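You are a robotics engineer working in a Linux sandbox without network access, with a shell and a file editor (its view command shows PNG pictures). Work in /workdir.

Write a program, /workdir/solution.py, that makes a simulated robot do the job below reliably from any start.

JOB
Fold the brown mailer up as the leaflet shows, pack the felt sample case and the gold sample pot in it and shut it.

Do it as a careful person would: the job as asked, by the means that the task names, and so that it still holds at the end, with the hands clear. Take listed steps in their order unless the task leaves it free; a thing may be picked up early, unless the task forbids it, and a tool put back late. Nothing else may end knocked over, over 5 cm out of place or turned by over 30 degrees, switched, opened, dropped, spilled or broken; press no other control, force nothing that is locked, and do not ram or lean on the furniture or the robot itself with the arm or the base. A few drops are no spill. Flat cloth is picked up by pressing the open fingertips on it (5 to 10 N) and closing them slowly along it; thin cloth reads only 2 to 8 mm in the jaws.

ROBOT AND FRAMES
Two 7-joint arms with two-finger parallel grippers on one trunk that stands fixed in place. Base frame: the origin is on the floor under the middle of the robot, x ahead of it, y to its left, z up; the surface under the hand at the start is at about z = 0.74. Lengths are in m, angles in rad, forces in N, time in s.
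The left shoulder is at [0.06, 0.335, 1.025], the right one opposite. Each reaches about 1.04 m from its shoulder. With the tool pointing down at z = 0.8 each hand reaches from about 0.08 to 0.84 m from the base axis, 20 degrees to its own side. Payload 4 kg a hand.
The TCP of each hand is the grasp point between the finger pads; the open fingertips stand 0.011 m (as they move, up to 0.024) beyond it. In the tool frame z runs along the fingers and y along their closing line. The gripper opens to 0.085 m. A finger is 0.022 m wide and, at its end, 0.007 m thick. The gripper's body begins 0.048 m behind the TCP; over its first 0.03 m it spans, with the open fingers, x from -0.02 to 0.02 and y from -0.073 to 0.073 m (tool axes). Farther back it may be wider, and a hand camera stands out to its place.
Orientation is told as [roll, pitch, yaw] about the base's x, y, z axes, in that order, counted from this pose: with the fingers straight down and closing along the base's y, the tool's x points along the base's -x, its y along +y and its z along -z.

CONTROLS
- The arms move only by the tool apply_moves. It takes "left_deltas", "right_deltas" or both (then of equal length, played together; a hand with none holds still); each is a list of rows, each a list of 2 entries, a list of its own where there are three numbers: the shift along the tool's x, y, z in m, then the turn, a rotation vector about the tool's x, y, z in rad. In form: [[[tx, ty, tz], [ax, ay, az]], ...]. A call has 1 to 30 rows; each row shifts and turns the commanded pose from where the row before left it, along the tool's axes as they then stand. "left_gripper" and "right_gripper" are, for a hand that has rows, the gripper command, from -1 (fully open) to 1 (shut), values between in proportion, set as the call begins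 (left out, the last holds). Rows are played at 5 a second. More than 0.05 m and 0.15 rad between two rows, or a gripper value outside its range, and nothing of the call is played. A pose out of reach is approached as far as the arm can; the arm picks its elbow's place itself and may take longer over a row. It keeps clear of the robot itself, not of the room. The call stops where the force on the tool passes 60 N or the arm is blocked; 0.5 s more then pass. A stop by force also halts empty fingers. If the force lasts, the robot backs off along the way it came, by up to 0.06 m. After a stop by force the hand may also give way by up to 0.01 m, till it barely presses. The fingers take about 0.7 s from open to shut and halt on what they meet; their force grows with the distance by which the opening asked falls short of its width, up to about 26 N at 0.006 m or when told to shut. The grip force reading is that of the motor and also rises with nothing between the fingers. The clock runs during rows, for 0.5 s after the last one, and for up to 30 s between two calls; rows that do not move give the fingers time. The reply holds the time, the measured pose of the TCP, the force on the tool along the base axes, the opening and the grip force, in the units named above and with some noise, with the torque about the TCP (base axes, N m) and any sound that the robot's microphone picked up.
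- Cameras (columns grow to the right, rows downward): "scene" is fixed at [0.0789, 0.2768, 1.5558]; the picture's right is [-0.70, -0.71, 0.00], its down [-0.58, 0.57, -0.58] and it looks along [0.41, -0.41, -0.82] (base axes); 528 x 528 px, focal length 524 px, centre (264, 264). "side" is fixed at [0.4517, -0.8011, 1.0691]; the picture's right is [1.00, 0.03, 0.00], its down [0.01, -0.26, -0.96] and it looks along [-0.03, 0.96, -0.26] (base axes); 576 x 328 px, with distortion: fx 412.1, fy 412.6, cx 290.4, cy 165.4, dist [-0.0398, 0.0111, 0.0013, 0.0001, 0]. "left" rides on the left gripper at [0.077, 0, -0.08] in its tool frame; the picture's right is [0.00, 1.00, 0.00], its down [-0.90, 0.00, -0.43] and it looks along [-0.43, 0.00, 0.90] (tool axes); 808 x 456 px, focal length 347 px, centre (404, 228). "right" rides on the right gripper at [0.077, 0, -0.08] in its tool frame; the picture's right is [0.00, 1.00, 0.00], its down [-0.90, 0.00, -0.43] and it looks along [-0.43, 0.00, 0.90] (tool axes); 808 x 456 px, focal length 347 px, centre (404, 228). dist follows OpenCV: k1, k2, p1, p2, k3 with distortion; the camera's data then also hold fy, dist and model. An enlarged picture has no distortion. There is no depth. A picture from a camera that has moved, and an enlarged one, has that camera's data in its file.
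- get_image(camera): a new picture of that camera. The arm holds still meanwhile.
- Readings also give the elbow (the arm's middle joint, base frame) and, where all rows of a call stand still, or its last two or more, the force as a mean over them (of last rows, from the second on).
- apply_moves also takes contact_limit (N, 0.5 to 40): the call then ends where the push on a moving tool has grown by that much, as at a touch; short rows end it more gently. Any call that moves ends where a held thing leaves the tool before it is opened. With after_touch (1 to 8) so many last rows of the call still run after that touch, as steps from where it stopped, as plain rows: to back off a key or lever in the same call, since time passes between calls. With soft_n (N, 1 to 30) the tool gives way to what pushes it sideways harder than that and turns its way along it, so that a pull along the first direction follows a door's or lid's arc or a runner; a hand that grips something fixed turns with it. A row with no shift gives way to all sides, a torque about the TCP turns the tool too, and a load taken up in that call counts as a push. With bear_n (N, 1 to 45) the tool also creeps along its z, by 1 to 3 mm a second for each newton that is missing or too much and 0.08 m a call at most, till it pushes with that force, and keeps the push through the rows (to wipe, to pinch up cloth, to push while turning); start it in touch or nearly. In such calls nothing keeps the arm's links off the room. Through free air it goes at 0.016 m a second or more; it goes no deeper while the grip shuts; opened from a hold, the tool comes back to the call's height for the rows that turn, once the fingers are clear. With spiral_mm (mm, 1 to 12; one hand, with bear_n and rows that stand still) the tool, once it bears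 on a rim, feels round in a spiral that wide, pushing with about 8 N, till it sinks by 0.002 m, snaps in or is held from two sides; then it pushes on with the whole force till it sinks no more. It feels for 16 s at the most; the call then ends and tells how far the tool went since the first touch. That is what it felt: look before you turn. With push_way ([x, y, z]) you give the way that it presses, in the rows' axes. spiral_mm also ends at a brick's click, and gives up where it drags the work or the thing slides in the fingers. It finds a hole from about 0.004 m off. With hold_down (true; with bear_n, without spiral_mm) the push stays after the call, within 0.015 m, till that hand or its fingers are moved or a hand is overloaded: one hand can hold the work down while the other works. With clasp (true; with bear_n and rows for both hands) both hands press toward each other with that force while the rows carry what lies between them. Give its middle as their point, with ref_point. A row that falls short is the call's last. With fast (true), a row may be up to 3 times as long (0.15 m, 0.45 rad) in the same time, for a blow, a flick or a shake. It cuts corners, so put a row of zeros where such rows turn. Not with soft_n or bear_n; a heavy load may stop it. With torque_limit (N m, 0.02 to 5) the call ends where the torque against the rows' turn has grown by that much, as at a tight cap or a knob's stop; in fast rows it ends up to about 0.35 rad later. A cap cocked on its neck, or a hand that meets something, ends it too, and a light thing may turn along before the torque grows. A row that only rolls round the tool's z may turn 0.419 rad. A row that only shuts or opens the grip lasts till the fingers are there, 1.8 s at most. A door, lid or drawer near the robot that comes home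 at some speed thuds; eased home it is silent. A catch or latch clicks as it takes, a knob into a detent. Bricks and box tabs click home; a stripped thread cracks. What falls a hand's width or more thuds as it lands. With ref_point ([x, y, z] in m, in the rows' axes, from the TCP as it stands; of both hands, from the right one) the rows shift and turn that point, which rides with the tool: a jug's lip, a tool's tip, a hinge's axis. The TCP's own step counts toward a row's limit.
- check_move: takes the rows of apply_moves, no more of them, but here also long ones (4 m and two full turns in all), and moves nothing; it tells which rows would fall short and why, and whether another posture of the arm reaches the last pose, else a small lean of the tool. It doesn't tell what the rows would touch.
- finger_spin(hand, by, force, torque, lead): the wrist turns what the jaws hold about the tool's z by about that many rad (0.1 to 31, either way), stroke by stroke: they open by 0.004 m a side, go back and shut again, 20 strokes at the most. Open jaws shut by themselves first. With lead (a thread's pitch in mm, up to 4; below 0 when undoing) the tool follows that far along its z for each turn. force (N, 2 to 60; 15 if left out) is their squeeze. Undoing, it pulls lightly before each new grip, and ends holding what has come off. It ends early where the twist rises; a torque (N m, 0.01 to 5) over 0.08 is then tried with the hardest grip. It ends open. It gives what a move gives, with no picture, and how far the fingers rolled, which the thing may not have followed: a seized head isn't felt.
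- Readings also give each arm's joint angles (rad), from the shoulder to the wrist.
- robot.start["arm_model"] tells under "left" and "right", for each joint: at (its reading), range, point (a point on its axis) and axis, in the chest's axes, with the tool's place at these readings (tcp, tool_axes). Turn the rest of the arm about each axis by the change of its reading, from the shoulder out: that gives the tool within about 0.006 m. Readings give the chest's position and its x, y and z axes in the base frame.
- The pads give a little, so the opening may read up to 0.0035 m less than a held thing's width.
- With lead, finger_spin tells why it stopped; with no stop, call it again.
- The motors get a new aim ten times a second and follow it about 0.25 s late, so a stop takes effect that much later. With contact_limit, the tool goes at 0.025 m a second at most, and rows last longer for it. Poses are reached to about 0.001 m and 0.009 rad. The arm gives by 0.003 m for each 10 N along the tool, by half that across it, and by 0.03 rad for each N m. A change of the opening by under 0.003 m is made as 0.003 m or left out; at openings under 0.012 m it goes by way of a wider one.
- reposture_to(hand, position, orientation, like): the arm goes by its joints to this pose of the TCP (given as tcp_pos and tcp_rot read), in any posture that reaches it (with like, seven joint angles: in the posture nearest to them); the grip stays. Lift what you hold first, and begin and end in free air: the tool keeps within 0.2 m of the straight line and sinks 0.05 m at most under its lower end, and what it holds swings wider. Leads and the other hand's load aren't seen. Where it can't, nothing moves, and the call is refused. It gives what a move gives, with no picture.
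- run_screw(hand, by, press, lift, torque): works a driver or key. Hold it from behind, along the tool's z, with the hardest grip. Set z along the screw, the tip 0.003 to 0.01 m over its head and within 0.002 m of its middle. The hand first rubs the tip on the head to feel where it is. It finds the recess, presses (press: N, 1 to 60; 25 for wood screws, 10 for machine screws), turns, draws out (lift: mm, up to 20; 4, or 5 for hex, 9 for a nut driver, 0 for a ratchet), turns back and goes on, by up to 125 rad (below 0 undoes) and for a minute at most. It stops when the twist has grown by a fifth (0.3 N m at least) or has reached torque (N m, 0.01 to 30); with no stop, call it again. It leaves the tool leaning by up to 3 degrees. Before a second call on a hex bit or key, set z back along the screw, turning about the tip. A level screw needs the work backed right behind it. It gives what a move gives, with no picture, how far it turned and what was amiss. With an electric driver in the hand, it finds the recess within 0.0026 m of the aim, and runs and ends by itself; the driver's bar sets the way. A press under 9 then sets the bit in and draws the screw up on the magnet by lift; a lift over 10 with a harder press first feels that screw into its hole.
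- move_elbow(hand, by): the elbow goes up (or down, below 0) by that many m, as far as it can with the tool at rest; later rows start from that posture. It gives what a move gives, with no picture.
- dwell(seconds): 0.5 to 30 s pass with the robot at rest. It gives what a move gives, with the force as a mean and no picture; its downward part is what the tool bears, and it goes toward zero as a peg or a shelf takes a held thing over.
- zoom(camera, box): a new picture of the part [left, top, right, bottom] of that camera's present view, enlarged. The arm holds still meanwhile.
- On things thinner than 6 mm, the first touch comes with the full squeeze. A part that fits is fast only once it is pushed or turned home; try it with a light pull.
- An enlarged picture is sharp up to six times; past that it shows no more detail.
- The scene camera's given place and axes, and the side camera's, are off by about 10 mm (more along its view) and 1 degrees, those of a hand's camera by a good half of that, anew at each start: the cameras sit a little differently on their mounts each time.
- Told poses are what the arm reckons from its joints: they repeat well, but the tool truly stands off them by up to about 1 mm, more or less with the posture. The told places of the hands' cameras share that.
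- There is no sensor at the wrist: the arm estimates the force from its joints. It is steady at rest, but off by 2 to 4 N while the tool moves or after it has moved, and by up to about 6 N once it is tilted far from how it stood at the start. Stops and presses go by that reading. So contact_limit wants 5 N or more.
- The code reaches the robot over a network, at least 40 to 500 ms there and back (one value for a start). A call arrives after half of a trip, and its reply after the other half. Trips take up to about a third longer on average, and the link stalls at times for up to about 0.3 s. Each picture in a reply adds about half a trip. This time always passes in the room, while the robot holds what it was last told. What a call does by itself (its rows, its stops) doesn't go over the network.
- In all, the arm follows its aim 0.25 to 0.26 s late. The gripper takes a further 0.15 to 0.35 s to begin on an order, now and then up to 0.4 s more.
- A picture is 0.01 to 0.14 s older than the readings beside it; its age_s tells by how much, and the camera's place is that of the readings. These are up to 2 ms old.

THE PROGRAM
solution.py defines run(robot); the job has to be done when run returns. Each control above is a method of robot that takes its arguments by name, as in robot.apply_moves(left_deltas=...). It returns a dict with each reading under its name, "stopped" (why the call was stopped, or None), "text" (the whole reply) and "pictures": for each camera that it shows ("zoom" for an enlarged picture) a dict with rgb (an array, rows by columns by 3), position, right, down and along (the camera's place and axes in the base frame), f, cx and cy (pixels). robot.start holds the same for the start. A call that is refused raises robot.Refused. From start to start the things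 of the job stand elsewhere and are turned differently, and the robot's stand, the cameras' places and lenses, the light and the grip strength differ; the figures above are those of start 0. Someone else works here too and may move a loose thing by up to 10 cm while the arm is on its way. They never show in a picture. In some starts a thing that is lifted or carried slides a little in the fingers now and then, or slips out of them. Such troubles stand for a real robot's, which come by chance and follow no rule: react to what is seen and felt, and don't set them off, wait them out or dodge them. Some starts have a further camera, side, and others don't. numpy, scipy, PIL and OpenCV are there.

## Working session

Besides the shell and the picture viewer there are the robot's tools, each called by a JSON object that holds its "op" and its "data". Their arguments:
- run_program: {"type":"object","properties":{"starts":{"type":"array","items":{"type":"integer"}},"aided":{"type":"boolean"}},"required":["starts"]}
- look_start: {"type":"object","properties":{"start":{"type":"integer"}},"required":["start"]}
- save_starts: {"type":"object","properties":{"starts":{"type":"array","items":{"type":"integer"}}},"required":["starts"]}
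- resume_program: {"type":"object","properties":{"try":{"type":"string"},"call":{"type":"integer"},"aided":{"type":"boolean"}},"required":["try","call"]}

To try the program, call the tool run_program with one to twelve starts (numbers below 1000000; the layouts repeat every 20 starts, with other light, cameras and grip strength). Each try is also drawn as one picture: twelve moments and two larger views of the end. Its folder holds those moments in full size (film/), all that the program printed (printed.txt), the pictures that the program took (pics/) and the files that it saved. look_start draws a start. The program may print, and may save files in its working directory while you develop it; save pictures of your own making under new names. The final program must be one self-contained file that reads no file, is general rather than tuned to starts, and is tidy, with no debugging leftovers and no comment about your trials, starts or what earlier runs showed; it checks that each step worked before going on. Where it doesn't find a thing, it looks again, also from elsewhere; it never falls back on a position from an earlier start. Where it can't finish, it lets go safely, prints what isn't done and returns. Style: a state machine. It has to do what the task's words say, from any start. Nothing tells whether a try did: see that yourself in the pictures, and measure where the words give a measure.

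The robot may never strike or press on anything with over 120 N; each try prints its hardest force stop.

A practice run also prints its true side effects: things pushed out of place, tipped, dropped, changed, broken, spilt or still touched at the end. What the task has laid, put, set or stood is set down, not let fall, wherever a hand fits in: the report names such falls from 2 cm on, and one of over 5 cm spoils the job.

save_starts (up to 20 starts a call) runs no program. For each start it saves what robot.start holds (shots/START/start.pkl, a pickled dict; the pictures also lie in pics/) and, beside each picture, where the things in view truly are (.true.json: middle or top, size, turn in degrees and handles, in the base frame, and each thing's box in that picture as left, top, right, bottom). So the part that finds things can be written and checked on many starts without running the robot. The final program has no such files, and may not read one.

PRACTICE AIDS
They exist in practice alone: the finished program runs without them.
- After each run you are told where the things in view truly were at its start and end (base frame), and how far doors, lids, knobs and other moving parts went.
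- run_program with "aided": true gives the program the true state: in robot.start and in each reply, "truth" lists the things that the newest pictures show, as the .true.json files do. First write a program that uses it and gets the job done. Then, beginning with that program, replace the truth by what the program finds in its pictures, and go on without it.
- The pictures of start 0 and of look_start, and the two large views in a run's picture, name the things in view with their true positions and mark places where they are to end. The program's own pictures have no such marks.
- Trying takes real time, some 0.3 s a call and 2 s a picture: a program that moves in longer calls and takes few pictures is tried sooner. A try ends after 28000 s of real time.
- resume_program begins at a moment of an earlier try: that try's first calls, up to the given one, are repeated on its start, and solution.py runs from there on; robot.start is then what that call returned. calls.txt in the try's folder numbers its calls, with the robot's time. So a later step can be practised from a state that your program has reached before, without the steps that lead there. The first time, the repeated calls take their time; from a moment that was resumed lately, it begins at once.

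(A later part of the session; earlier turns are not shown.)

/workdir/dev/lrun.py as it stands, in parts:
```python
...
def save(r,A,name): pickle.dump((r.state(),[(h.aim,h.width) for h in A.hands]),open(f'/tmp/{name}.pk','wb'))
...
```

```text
truly, parts that move: brown mailer right inner wall turns from 90 (shut) to 0 (open) degrees: 0 at the start, -12.4 to 114.6 on the way, 88 at the end; brown mailer right wall top turns from 90 (shut) to 0 (open) degrees: 0 at the start, -3.3 to 94.6 on the way, 91.3 at the end; brown mailer right back ear turns from 90 (shut) to 0 (open) degrees: 0 at the start, -78.8 to 130.5 on the way, 89.5 at the end; brown mailer right outer wall turns from 90 (shut) to 0 (open) degrees: -0 at the start, -0.1 to 90.6 on the way, 89.5 at the end; brown mailer right lid wing turns from 90 (shut) to 0 (open) degrees: 0 at the start, 0 to 172 on the way, 91.2 at the end; brown mailer right front ear turns from 90 (shut) to 0 (open) degrees: -0 at the start, -77.8 to 137.7 on the way, 89.5 at the end; brown mailer left inner wall turns from 90 (shut) to 0 (open) degrees: 0 at the start, -12.3 to 108.3 on the way, 90.8 at the end; brown mailer left wall top turns from 90 (shut) to 0 (open) degrees: 0 at the start, -3.6 to 98.1 on the way, 88.5 at the end
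Done: the mailer is folded, packed and shut.

start 1115: the program ran to its end; ended at 968 s after 554 calls; force stops 0; side effects: none; picture: runs/070_start1115/film.png
truly, at the start (base frame, m): brown mailer middle [0.425, -0.057, 0.741], turned 8.0 degrees; felt sample case middle [0.584, 0.262, 0.748], turned -128.0 degrees; brown mailer inside top [0.425, -0.053, 0.743], turned 8.0 degrees; gold sample pot middle [0.338, -0.278, 0.748], turned -19.0 degrees; brown mailer right lid wing middle [0.505, 0.127, 0.741], turned to 0.0 degrees (shut 90.0, open 0.0); brown mailer right back ear middle [0.528, 0.043, 0.741], turned to 0.0 degrees (shut 90.0, open 0.0); brown mailer lid middle [0.402, 0.112, 0.741], turned to -0.0 degrees (shut 90.0, open 0.0); brown mailer tuck flap middle [0.392, 0.192, 0.741], turned to -0.0 degrees (shut 90.0, open 0.0); brown mailer back wall middle [0.414, 0.029, 0.741], turned to -0.0 degrees (shut 90.0, open 0.0); brown mailer right outer wall middle [0.547, -0.04, 0.741], turned to -0.0 degrees (shut 90.0, open 0.0); brown mailer right wall top middle [0.58, -0.036, 0.741], turned to 0.0 degrees (shut 90.0, open 0.0); brown mailer right inner wall middle [0.612, -0.031, 0.741], turned to 0.0 degrees (shut 90.0, open 0.0); brown mailer front wall middle [0.437, -0.142, 0.741], turned to 0.0 degrees (shut 90.0, open 0.0); brown mailer left lid wing middle [0.3, 0.099, 0.741], turned to 0.0 degrees (shut 90.0, open 0.0); brown mailer right front ear middle [0.551, -0.125, 0.741], turned to -0.0 degrees (shut 90.0, open 0.0); brown mailer left front ear middle [0.323, -0.156, 0.741], turned to -0.0 degrees (shut 90.0, open 0.0)
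truly, at the end (base frame, m): brown mailer middle [0.443, -0.057, 0.741], turned -89.0 degrees; felt sample case middle [0.444, -0.027, 0.751], turned -159.0 degrees; brown mailer inside top [0.447, -0.057, 0.743], turned -89.0 degrees; gold sample pot middle [0.445, -0.094, 0.751], turned 20.0 degrees; brown mailer left wall top middle [0.441, 0.034, 0.801], turned to 84.1 degrees (shut 90.0, open 0.0); brown mailer right wall top middle [0.445, -0.147, 0.801], turned to 89.5 degrees (shut 90.0, open 0.0); brown mailer left outer wall middle [0.441, 0.037, 0.771], turned to 89.6 degrees (shut 90.0, open 0.0); brown mailer left lid wing middle [0.442, 0.024, 0.777], turned to 93.2 degrees (shut 90.0, open 0.0); brown mailer right outer wall middle [0.445, -0.15, 0.771], turned to 89.5 degrees (shut 90.0, open 0.0); brown mailer right lid wing middle [0.445, -0.138, 0.776], turned to 91.0 degrees (shut 90.0, open 0.0); brown mailer left inner wall middle [0.442, 0.03, 0.772], turned to 95.2 degrees (shut 90.0, open 0.0); brown mailer left back ear middle [0.472, 0.034, 0.769], turned to 89.5 degrees (shut 90.0, open 0.0); brown mailer right inner wall middle [0.445, -0.143, 0.772], turned to 89.8 degrees (shut 90.0, open 0.0); brown mailer left front ear middle [0.41, 0.033, 0.77], turned to 89.5 degrees (shut 90.0, open 0.0); brown mailer right front ear middle [0.413, -0.147, 0.77], turned to 89.5 degrees (shut 90.0, open 0.0); brown mailer right back ear middle [0.476, -0.146, 0.769], turned to 89.5 degrees (shut 90.0, open 0.0)
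truly, parts that move: brown mailer right lid wing turns from 90 (shut) to 0 (open) degrees: 0 at the start, 0 to 172 on the way, 91 at the end; brown mailer right back ear turns from 90 (shut) to 0 (open) degrees: 0 at the start, -77.4 to 129.3 on the way, 89.5 at the end; brown mailer lid turns from 90 (shut) to 0 (open) degrees: -0 at the start, -23.6 to 91.3 on the way, 91.3 at the end; brown mailer tuck flap turns from 90 (shut) to 0 (open) degrees: -0 at the start, -28 to 116.4 on the way, 88.3 at the end; brown mailer back wall turns from 90 (shut) to 0 (open) degrees: -0 at the start, -0 to 163 on the way, 91.1 at the end; brown mailer right outer wall turns from 90 (shut) to 0 (open) degrees: -0 at the start, -0.1 to 90.4 on the way, 89.5 at the end; brown mailer right wall top turns from 90 (shut) to 0 (open) degrees: 0 at the start, -3.5 to 93.7 on the way, 89.5 at the end; brown mailer right inner wall turns from 90 (shut) to 0 (open) degrees: 0 at the start, -13 to 114.4 on the way, 89.8 at the end
Done: the mailer is folded, packed and shut.

start 1116: the program ran to its end; ended at 873 s after 525 calls; force stops 0; side effects: none; picture: runs/070_start1116/film.png
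truly, at the start (base frame, m): brown mailer middle [0.357, -0.049, 0.741], turned -80.0 degrees; felt sample case middle [0.481, 0.205, 0.748], turned -21.0 degrees; brown mailer inside top [0.361, -0.048, 0.743], turned -80.0 degrees; gold sample pot middle [0.504, -0.346, 0.748], turned 149.0 degrees; brown mailer right inner wall middle [0.388, -0.234, 0.741], turned to 0.0 degrees (shut 90.0, open 0.0); brown mailer left back ear middle [0.421, 0.078, 0.741], turned to 0.0 degrees (shut 90.0, open 0.0); brown mailer right wall top middle [0.383, -0.203, 0.741], turned to 0.0 degrees (shut 90.0, open 0.0); brown mailer left lid wing middle [0.508, 0.082, 0.741], turned to 0.0 degrees (shut 90.0, open 0.0); brown mailer right back ear middle [0.459, -0.148, 0.741], turned to 0.0 degrees (shut 90.0, open 0.0); brown mailer right outer wall middle [0.377, -0.17, 0.741], turned to -0.0 degrees (shut 90.0, open 0.0); brown mailer left outer wall middle [0.336, 0.072, 0.741], turned to -0.0 degrees (shut 90.0, open 0.0); brown mailer back wall middle [0.442, -0.035, 0.741], turned to -0.0 degrees (shut 90.0, open 0.0); brown mailer left wall top middle [0.331, 0.105, 0.741], turned to 0.0 degrees (shut 90.0, open 0.0); brown mailer lid middle [0.525, -0.021, 0.741], turned to -0.0 degrees (shut 90.0, open 0.0); brown mailer left inner wall middle [0.326, 0.137, 0.741], turned to 0.0 degrees (shut 90.0, open 0.0); brown mailer right lid wing middle [0.543, -0.123, 0.741], turned to 0.0 degrees (shut 90.0, open 0.0)
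truly, at the end (base frame, m): brown mailer middle [0.448, -0.061, 0.741], turned -92.0 degrees; felt sample case middle [0.452, -0.035, 0.751], turned -162.0 degrees; brown mailer inside top [0.452, -0.062, 0.743], turned -92.0 degrees; gold sample pot middle [0.448, -0.101, 0.751], turned -174.0 degrees; brown mailer left wall top middle [0.451, 0.029, 0.801], turned to 88.3 degrees (shut 90.0, open 0.0); brown mailer right wall top middle [0.444, -0.152, 0.801], turned to 87.2 degrees (shut 90.0, open 0.0); brown mailer left lid wing middle [0.451, 0.019, 0.777], turned to 93.0 degrees (shut 90.0, open 0.0); brown mailer left outer wall middle [0.451, 0.032, 0.771], turned to 89.5 degrees (shut 90.0, open 0.0); brown mailer left inner wall middle [0.451, 0.025, 0.772], turned to 91.0 degrees (shut 90.0, open 0.0); brown mailer right lid wing middle [0.445, -0.143, 0.777], turned to 90.6 degrees (shut 90.0, open 0.0); brown mailer right outer wall middle [0.444, -0.155, 0.771], turned to 89.5 degrees (shut 90.0, open 0.0); brown mailer left front ear middle [0.419, 0.03, 0.77], turned to 89.5 degrees (shut 90.0, open 0.0); brown mailer left back ear middle [0.482, 0.027, 0.769], turned to 89.5 degrees (shut 90.0, open 0.0); brown mailer right inner wall middle [0.444, -0.148, 0.772], turned to 92.1 degrees (shut 90.0, open 0.0); brown mailer right front ear middle [0.412, -0.15, 0.77], turned to 89.5 degrees (shut 90.0, open 0.0); brown mailer right back ear middle [0.475, -0.153, 0.769], turned to 89.5 degrees (shut 90.0, open 0.0)
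truly, parts that move: brown mailer right inner wall turns from 90 (shut) to 0 (open) degrees: 0 at the start, -13.5 to 118.8 on the way, 92.1 at the end; brown mailer left back ear turns from 90 (shut) to 0 (open) degrees: 0 at the start, -66.4 to 134.2 on the way, 89.5 at the end; brown mailer right wall top turns from 90 (shut) to 0 (open) degrees: 0 at the start, -3.4 to 90.6 on the way, 87.2 at the end; brown mailer left lid wing turns from 90 (shut) to 0 (open) degrees: 0 at the start, -1.4 to 172 on the way, 93 at the end; brown mailer right back ear turns from 90 (shut) to 0 (open) degrees: 0 at the start, -66.4 to 129.1 on the way, 89.5 at the end; brown mailer right outer wall turns from 90 (shut) to 0 (open) degrees: -0 at the start, -0.1 to 90.4 on the way, 89.5 at the end; brown mailer left outer wall turns from 90 (shut) to 0 (open) degrees: -0 at the start, -0.4 to 90.5 on the way, 89.5 at the end; brown mailer back wall turns from 90 (shut) to 0 (open) degrees: -0 at the start, -0 to 161.1 on the way, 91.1 at the end
Done: the mailer is folded, packed and shut.

start 1119: the program ran to its end; ended at 937 s after 607 calls; force stops 0; side effects: none; picture: runs/070_start1119/film.png
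truly, at the start (base frame, m): brown mailer middle [0.463, 0.068, 0.741], turned -67.0 degrees; felt sample case middle [0.516, 0.363, 0.748], turned 41.0 degrees; brown mailer inside top [0.467, 0.069, 0.743], turned -67.0 degrees; gold sample pot middle [0.634, -0.088, 0.748], turned 35.0 degrees; blue scrub top middle [0.521, -0.515, 0.758], its own corners (two of the hem, then the upper outer ends) [[0.437, -0.319, 0.742], [0.305, -0.67, 0.741], [0.613, -0.736, 0.741], [0.581, -0.237, 0.747]], the middle of its top edge [0.635, -0.514, 0.752], 38% lying open; brown mailer left lid wing middle [0.581, 0.23, 0.741], turned to 0.0 degrees (shut 90.0, open 0.0); brown mailer left back ear middle [0.497, 0.207, 0.741], turned to 0.0 degrees (shut 90.0, open 0.0); brown mailer left inner wall middle [0.39, 0.241, 0.741], turned to 0.0 degrees (shut 90.0, open 0.0); brown mailer left wall top middle [0.403, 0.212, 0.741], turned to 0.0 degrees (shut 90.0, open 0.0); brown mailer left outer wall middle [0.415, 0.181, 0.741], turned to -0.0 degrees (shut 90.0, open 0.0); brown mailer lid middle [0.62, 0.134, 0.741], turned to -0.0 degrees (shut 90.0, open 0.0); brown mailer back wall middle [0.542, 0.101, 0.741], turned to -0.0 degrees (shut 90.0, open 0.0); brown mailer tuck flap middle [0.695, 0.165, 0.741], turned to -0.0 degrees (shut 90.0, open 0.0); brown mailer left front ear middle [0.34, 0.141, 0.741], turned to -0.0 degrees (shut 90.0, open 0.0); green scrub top middle [0.767, -0.495, 0.757], its own corners (two of the hem, then the upper outer ends) [[0.989, -0.688, 0.742], [0.925, -0.311, 0.742], [0.662, -0.222, 0.747], [0.675, -0.699, 0.744]], the middle of its top edge [0.652, -0.485, 0.742], 37% lying open; mailer leaflet middle [0.843, 0.172, 0.873], turned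 -81.0 degrees
truly, at the end (base frame, m): brown mailer middle [0.447, -0.028, 0.741], turned -92.0 degrees; felt sample case middle [0.448, 0.001, 0.751], turned 19.0 degrees; brown mailer inside top [0.451, -0.028, 0.743], turned -92.0 degrees; gold sample pot middle [0.446, -0.066, 0.751], turned 71.0 degrees; brown mailer left wall top middle [0.45, 0.062, 0.801], turned to 88.8 degrees (shut 90.0, open 0.0); brown mailer right wall top middle [0.444, -0.118, 0.801], turned to 87.4 degrees (shut 90.0, open 0.0); brown mailer left lid wing middle [0.45, 0.054, 0.777], turned to 90.2 degrees (shut 90.0, open 0.0); brown mailer left outer wall middle [0.45, 0.066, 0.771], turned to 89.5 degrees (shut 90.0, open 0.0); brown mailer right lid wing middle [0.445, -0.11, 0.776], turned to 90.0 degrees (shut 90.0, open 0.0); brown mailer right outer wall middle [0.444, -0.121, 0.771], turned to 89.5 degrees (shut 90.0, open 0.0); brown mailer left inner wall middle [0.45, 0.059, 0.772], turned to 90.5 degrees (shut 90.0, open 0.0); brown mailer right inner wall middle [0.444, -0.114, 0.772], turned to 91.9 degrees (shut 90.0, open 0.0); brown mailer left front ear middle [0.418, 0.063, 0.77], turned to 89.5 degrees (shut 90.0, open 0.0); brown mailer right front ear middle [0.412, -0.117, 0.77], turned to 89.5 degrees (shut 90.0, open 0.0); brown mailer right back ear middle [0.475, -0.119, 0.769], turned to 89.5 degrees (shut 90.0, open 0.0); brown mailer lid middle [0.447, -0.028, 0.798], turned to 91.3 degrees (shut 90.0, open 0.0)
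truly, parts that move: brown mailer left lid wing turns from 90 (shut) to 0 (open) degrees: 0 at the start, -1.5 to 172 on the way, 90.2 at the end; brown mailer left back ear turns from 90 (shut) to 0 (open) degrees: 0 at the start, -65.3 to 135.6 on the way, 89.5 at the end; brown mailer left inner wall turns from 90 (shut) to 0 (open) degrees: 0 at the start, -13.9 to 107.4 on the way, 90.5 at the end; brown mailer left wall top turns from 90 (shut) to 0 (open) degrees: 0 at the start, -3.5 to 98.1 on the way, 88.8 at the end; brown mailer left outer wall turns from 90 (shut) to 0 (open) degrees: -0 at the start, -1.3 to 90.5 on the way, 89.5 at the end; brown mailer lid turns from 90 (shut) to 0 (open) degrees: -0 at the start, -22.8 to 91.3 on the way, 91.3 at the end; brown mailer back wall turns from 90 (shut) to 0 (open) degrees: -0 at the start, -0 to 160.7 on the way, 91.1 at the end; brown mailer tuck flap turns from 90 (shut) to 0 (open) degrees: -0 at the start, -28.2 to 115.3 on the way, 88.3 at the end
Done: the mailer is folded, packed and shut.
```

```bash
cd /workdir; cmp solution.py runs/070_start1105/solution.py && echo same; ls runs/070_start1105/film; python - <<'E'
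from PIL import Image, ImageDraw
import glob,os
runs=sorted(glob.glob('runs/070_*'))
im=Image.new('RGB',(4*400,3*400))
for i,r in enumerate(runs):
    fs=sorted(glob.glob(r+'/film/*'))
    fs=[f for f in fs if f.endswith('.png')]
    cand=[f for f in fs if 'end' not in f] or fs
    a=Image.open(cand[-1]).convert('RGB'); w,h=a.size
    a=a.crop((int(w*.17),int(h*.2),int(w*.87),int(h*.9))).resize((400,400),Image.LANCZOS)
    ImageDraw.Draw(a).text((4,4),r[-4:]+' '+os.path.basename(cand[-1]),fill=(255,255,0))
    im.paste(a,((i%4)*400,(i//4)*400))
im.save('/tmp/ends.png')
E
```

```text
same
00_0s.png
01_34s.png
02_82s.png
03_105s.png
04_152s.png
05_216s.png
06_306s.png
07_421s.png
08_577s.png
09_677s.png
10_792s.png
11_880s.png
```

View /tmp/ends.png

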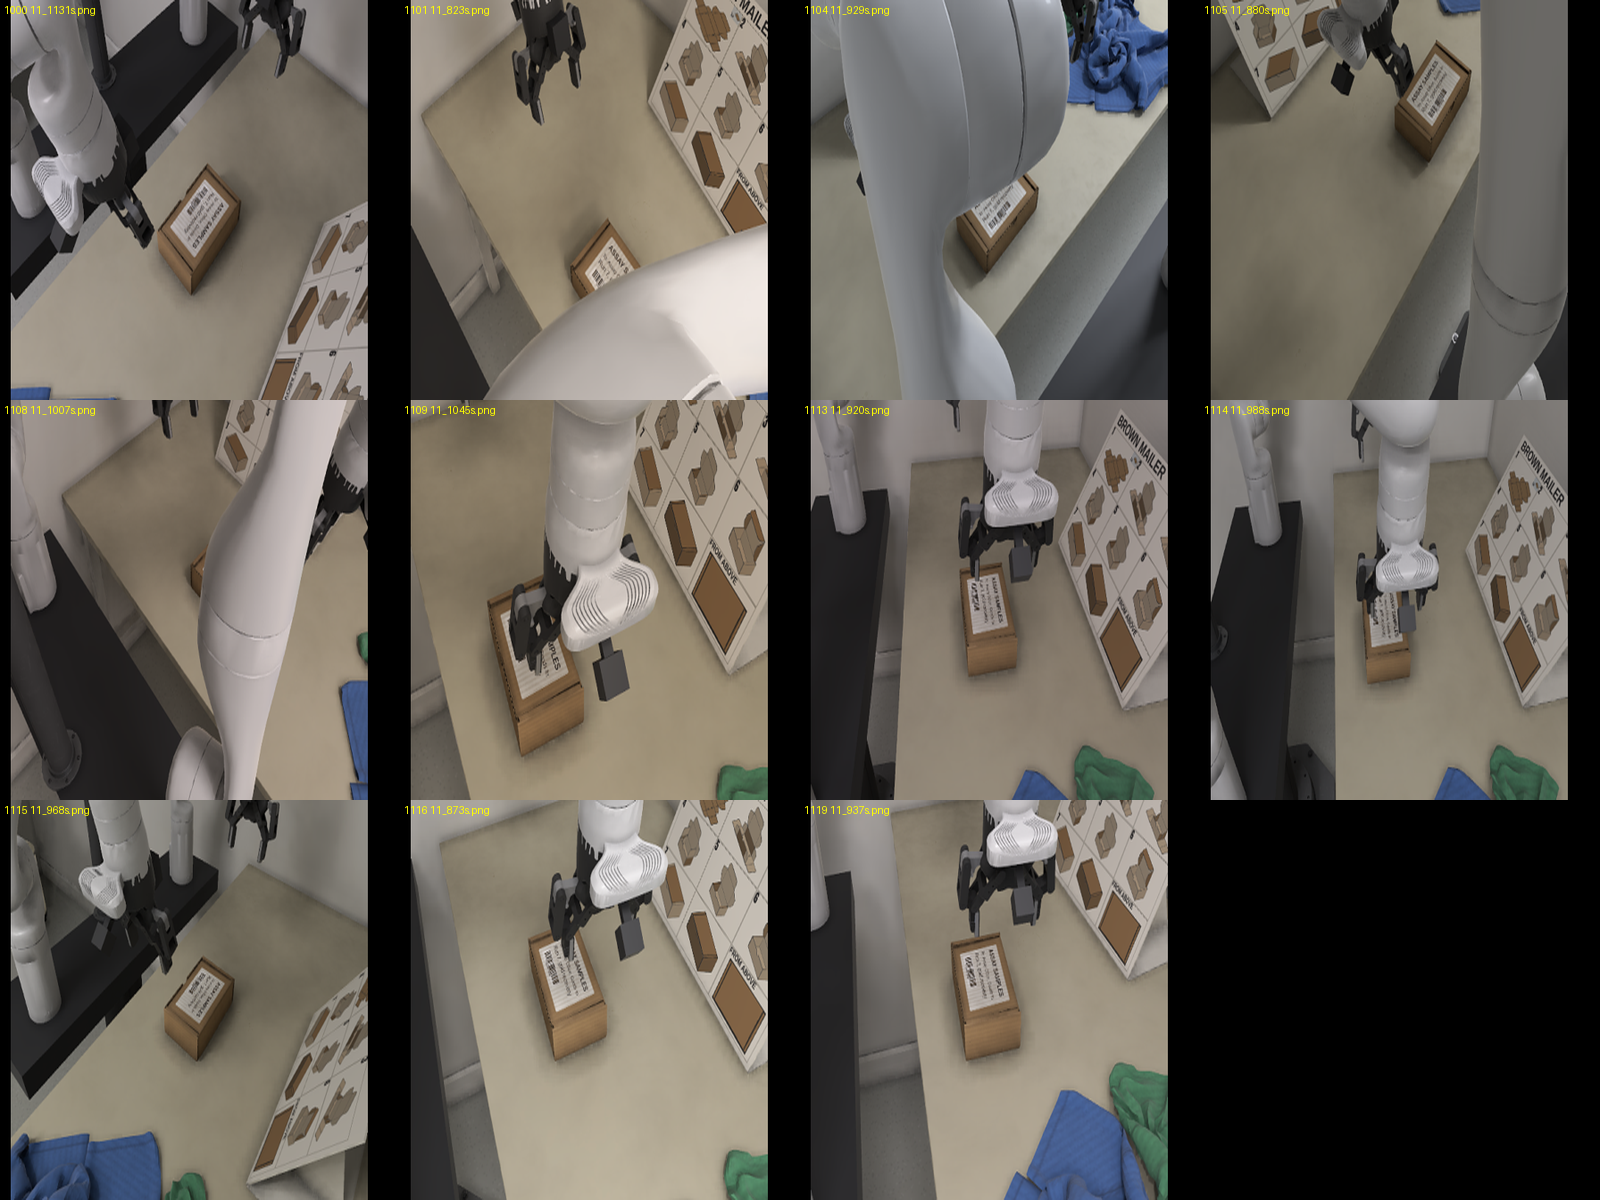

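View /workdir/runs/070_start1105/film.png

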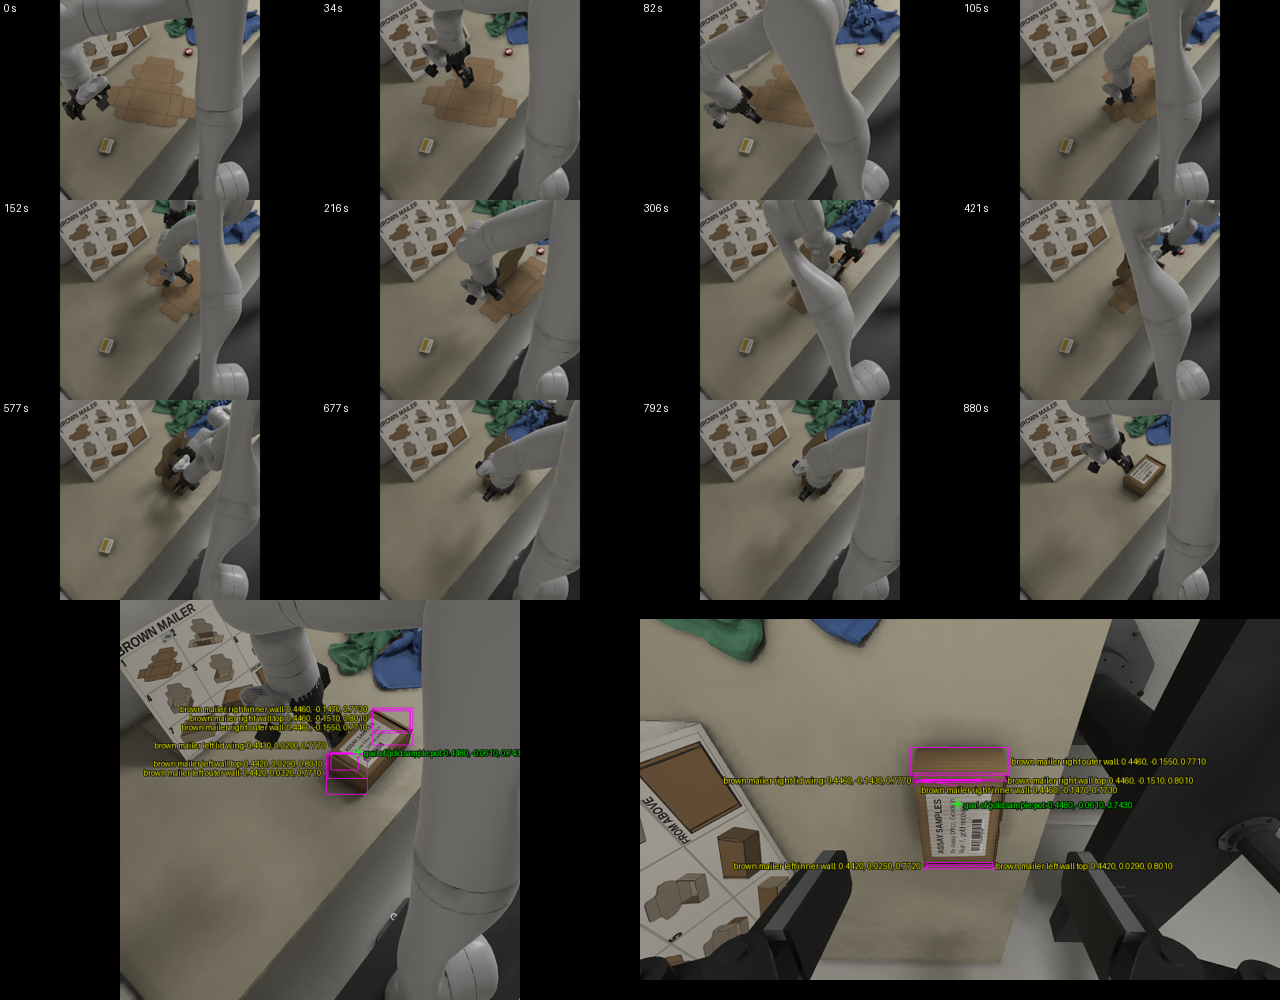

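```bash
cd /workdir; python - <<'E'
from PIL import Image, ImageDraw
import glob,os
W,H=404,228
fs=[]
for s in 1101,1104,1108,1114:
    fs.append(sorted(glob.glob(f'runs/070_start{s}/pics/*_right.png'))[-1])
g=[f for f in sorted(glob.glob('runs/070_start1000/pics/*_left.png')) if int(os.path.basename(f)[:3])>=445]
fs+=g[:20]
im=Image.new('RGB',(W*4,H*6))
for i,f in enumerate(fs):
    a=Image.open(f).convert('RGB').resize((W,H)); ImageDraw.Draw(a).text((3,3),f[14:18]+' '+os.path.basename(f),fill=(255,255,0))
    im.paste(a,((i%4)*W,(i//4)*H))
im.save('/tmp/m.png')
E
```

```text
(no output)
```

View /tmp/m.png

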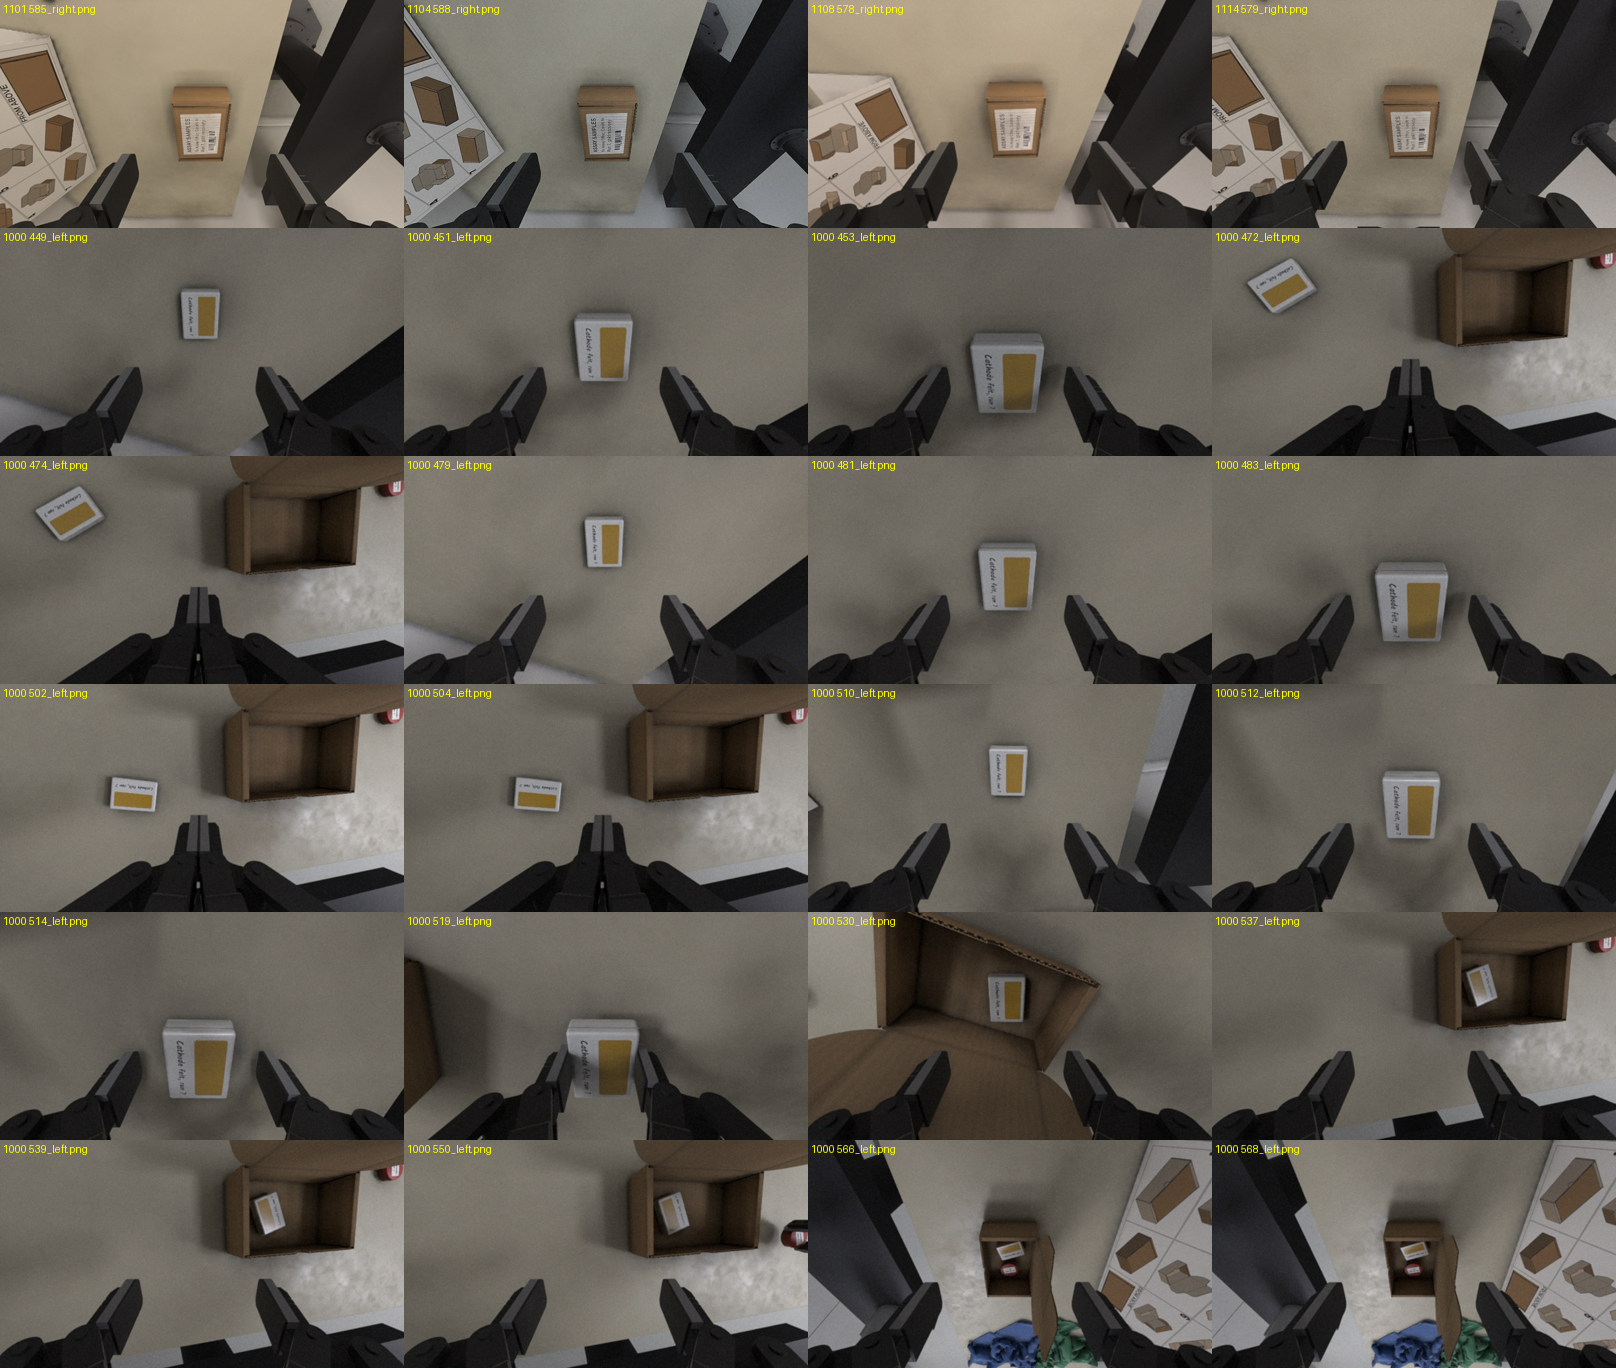

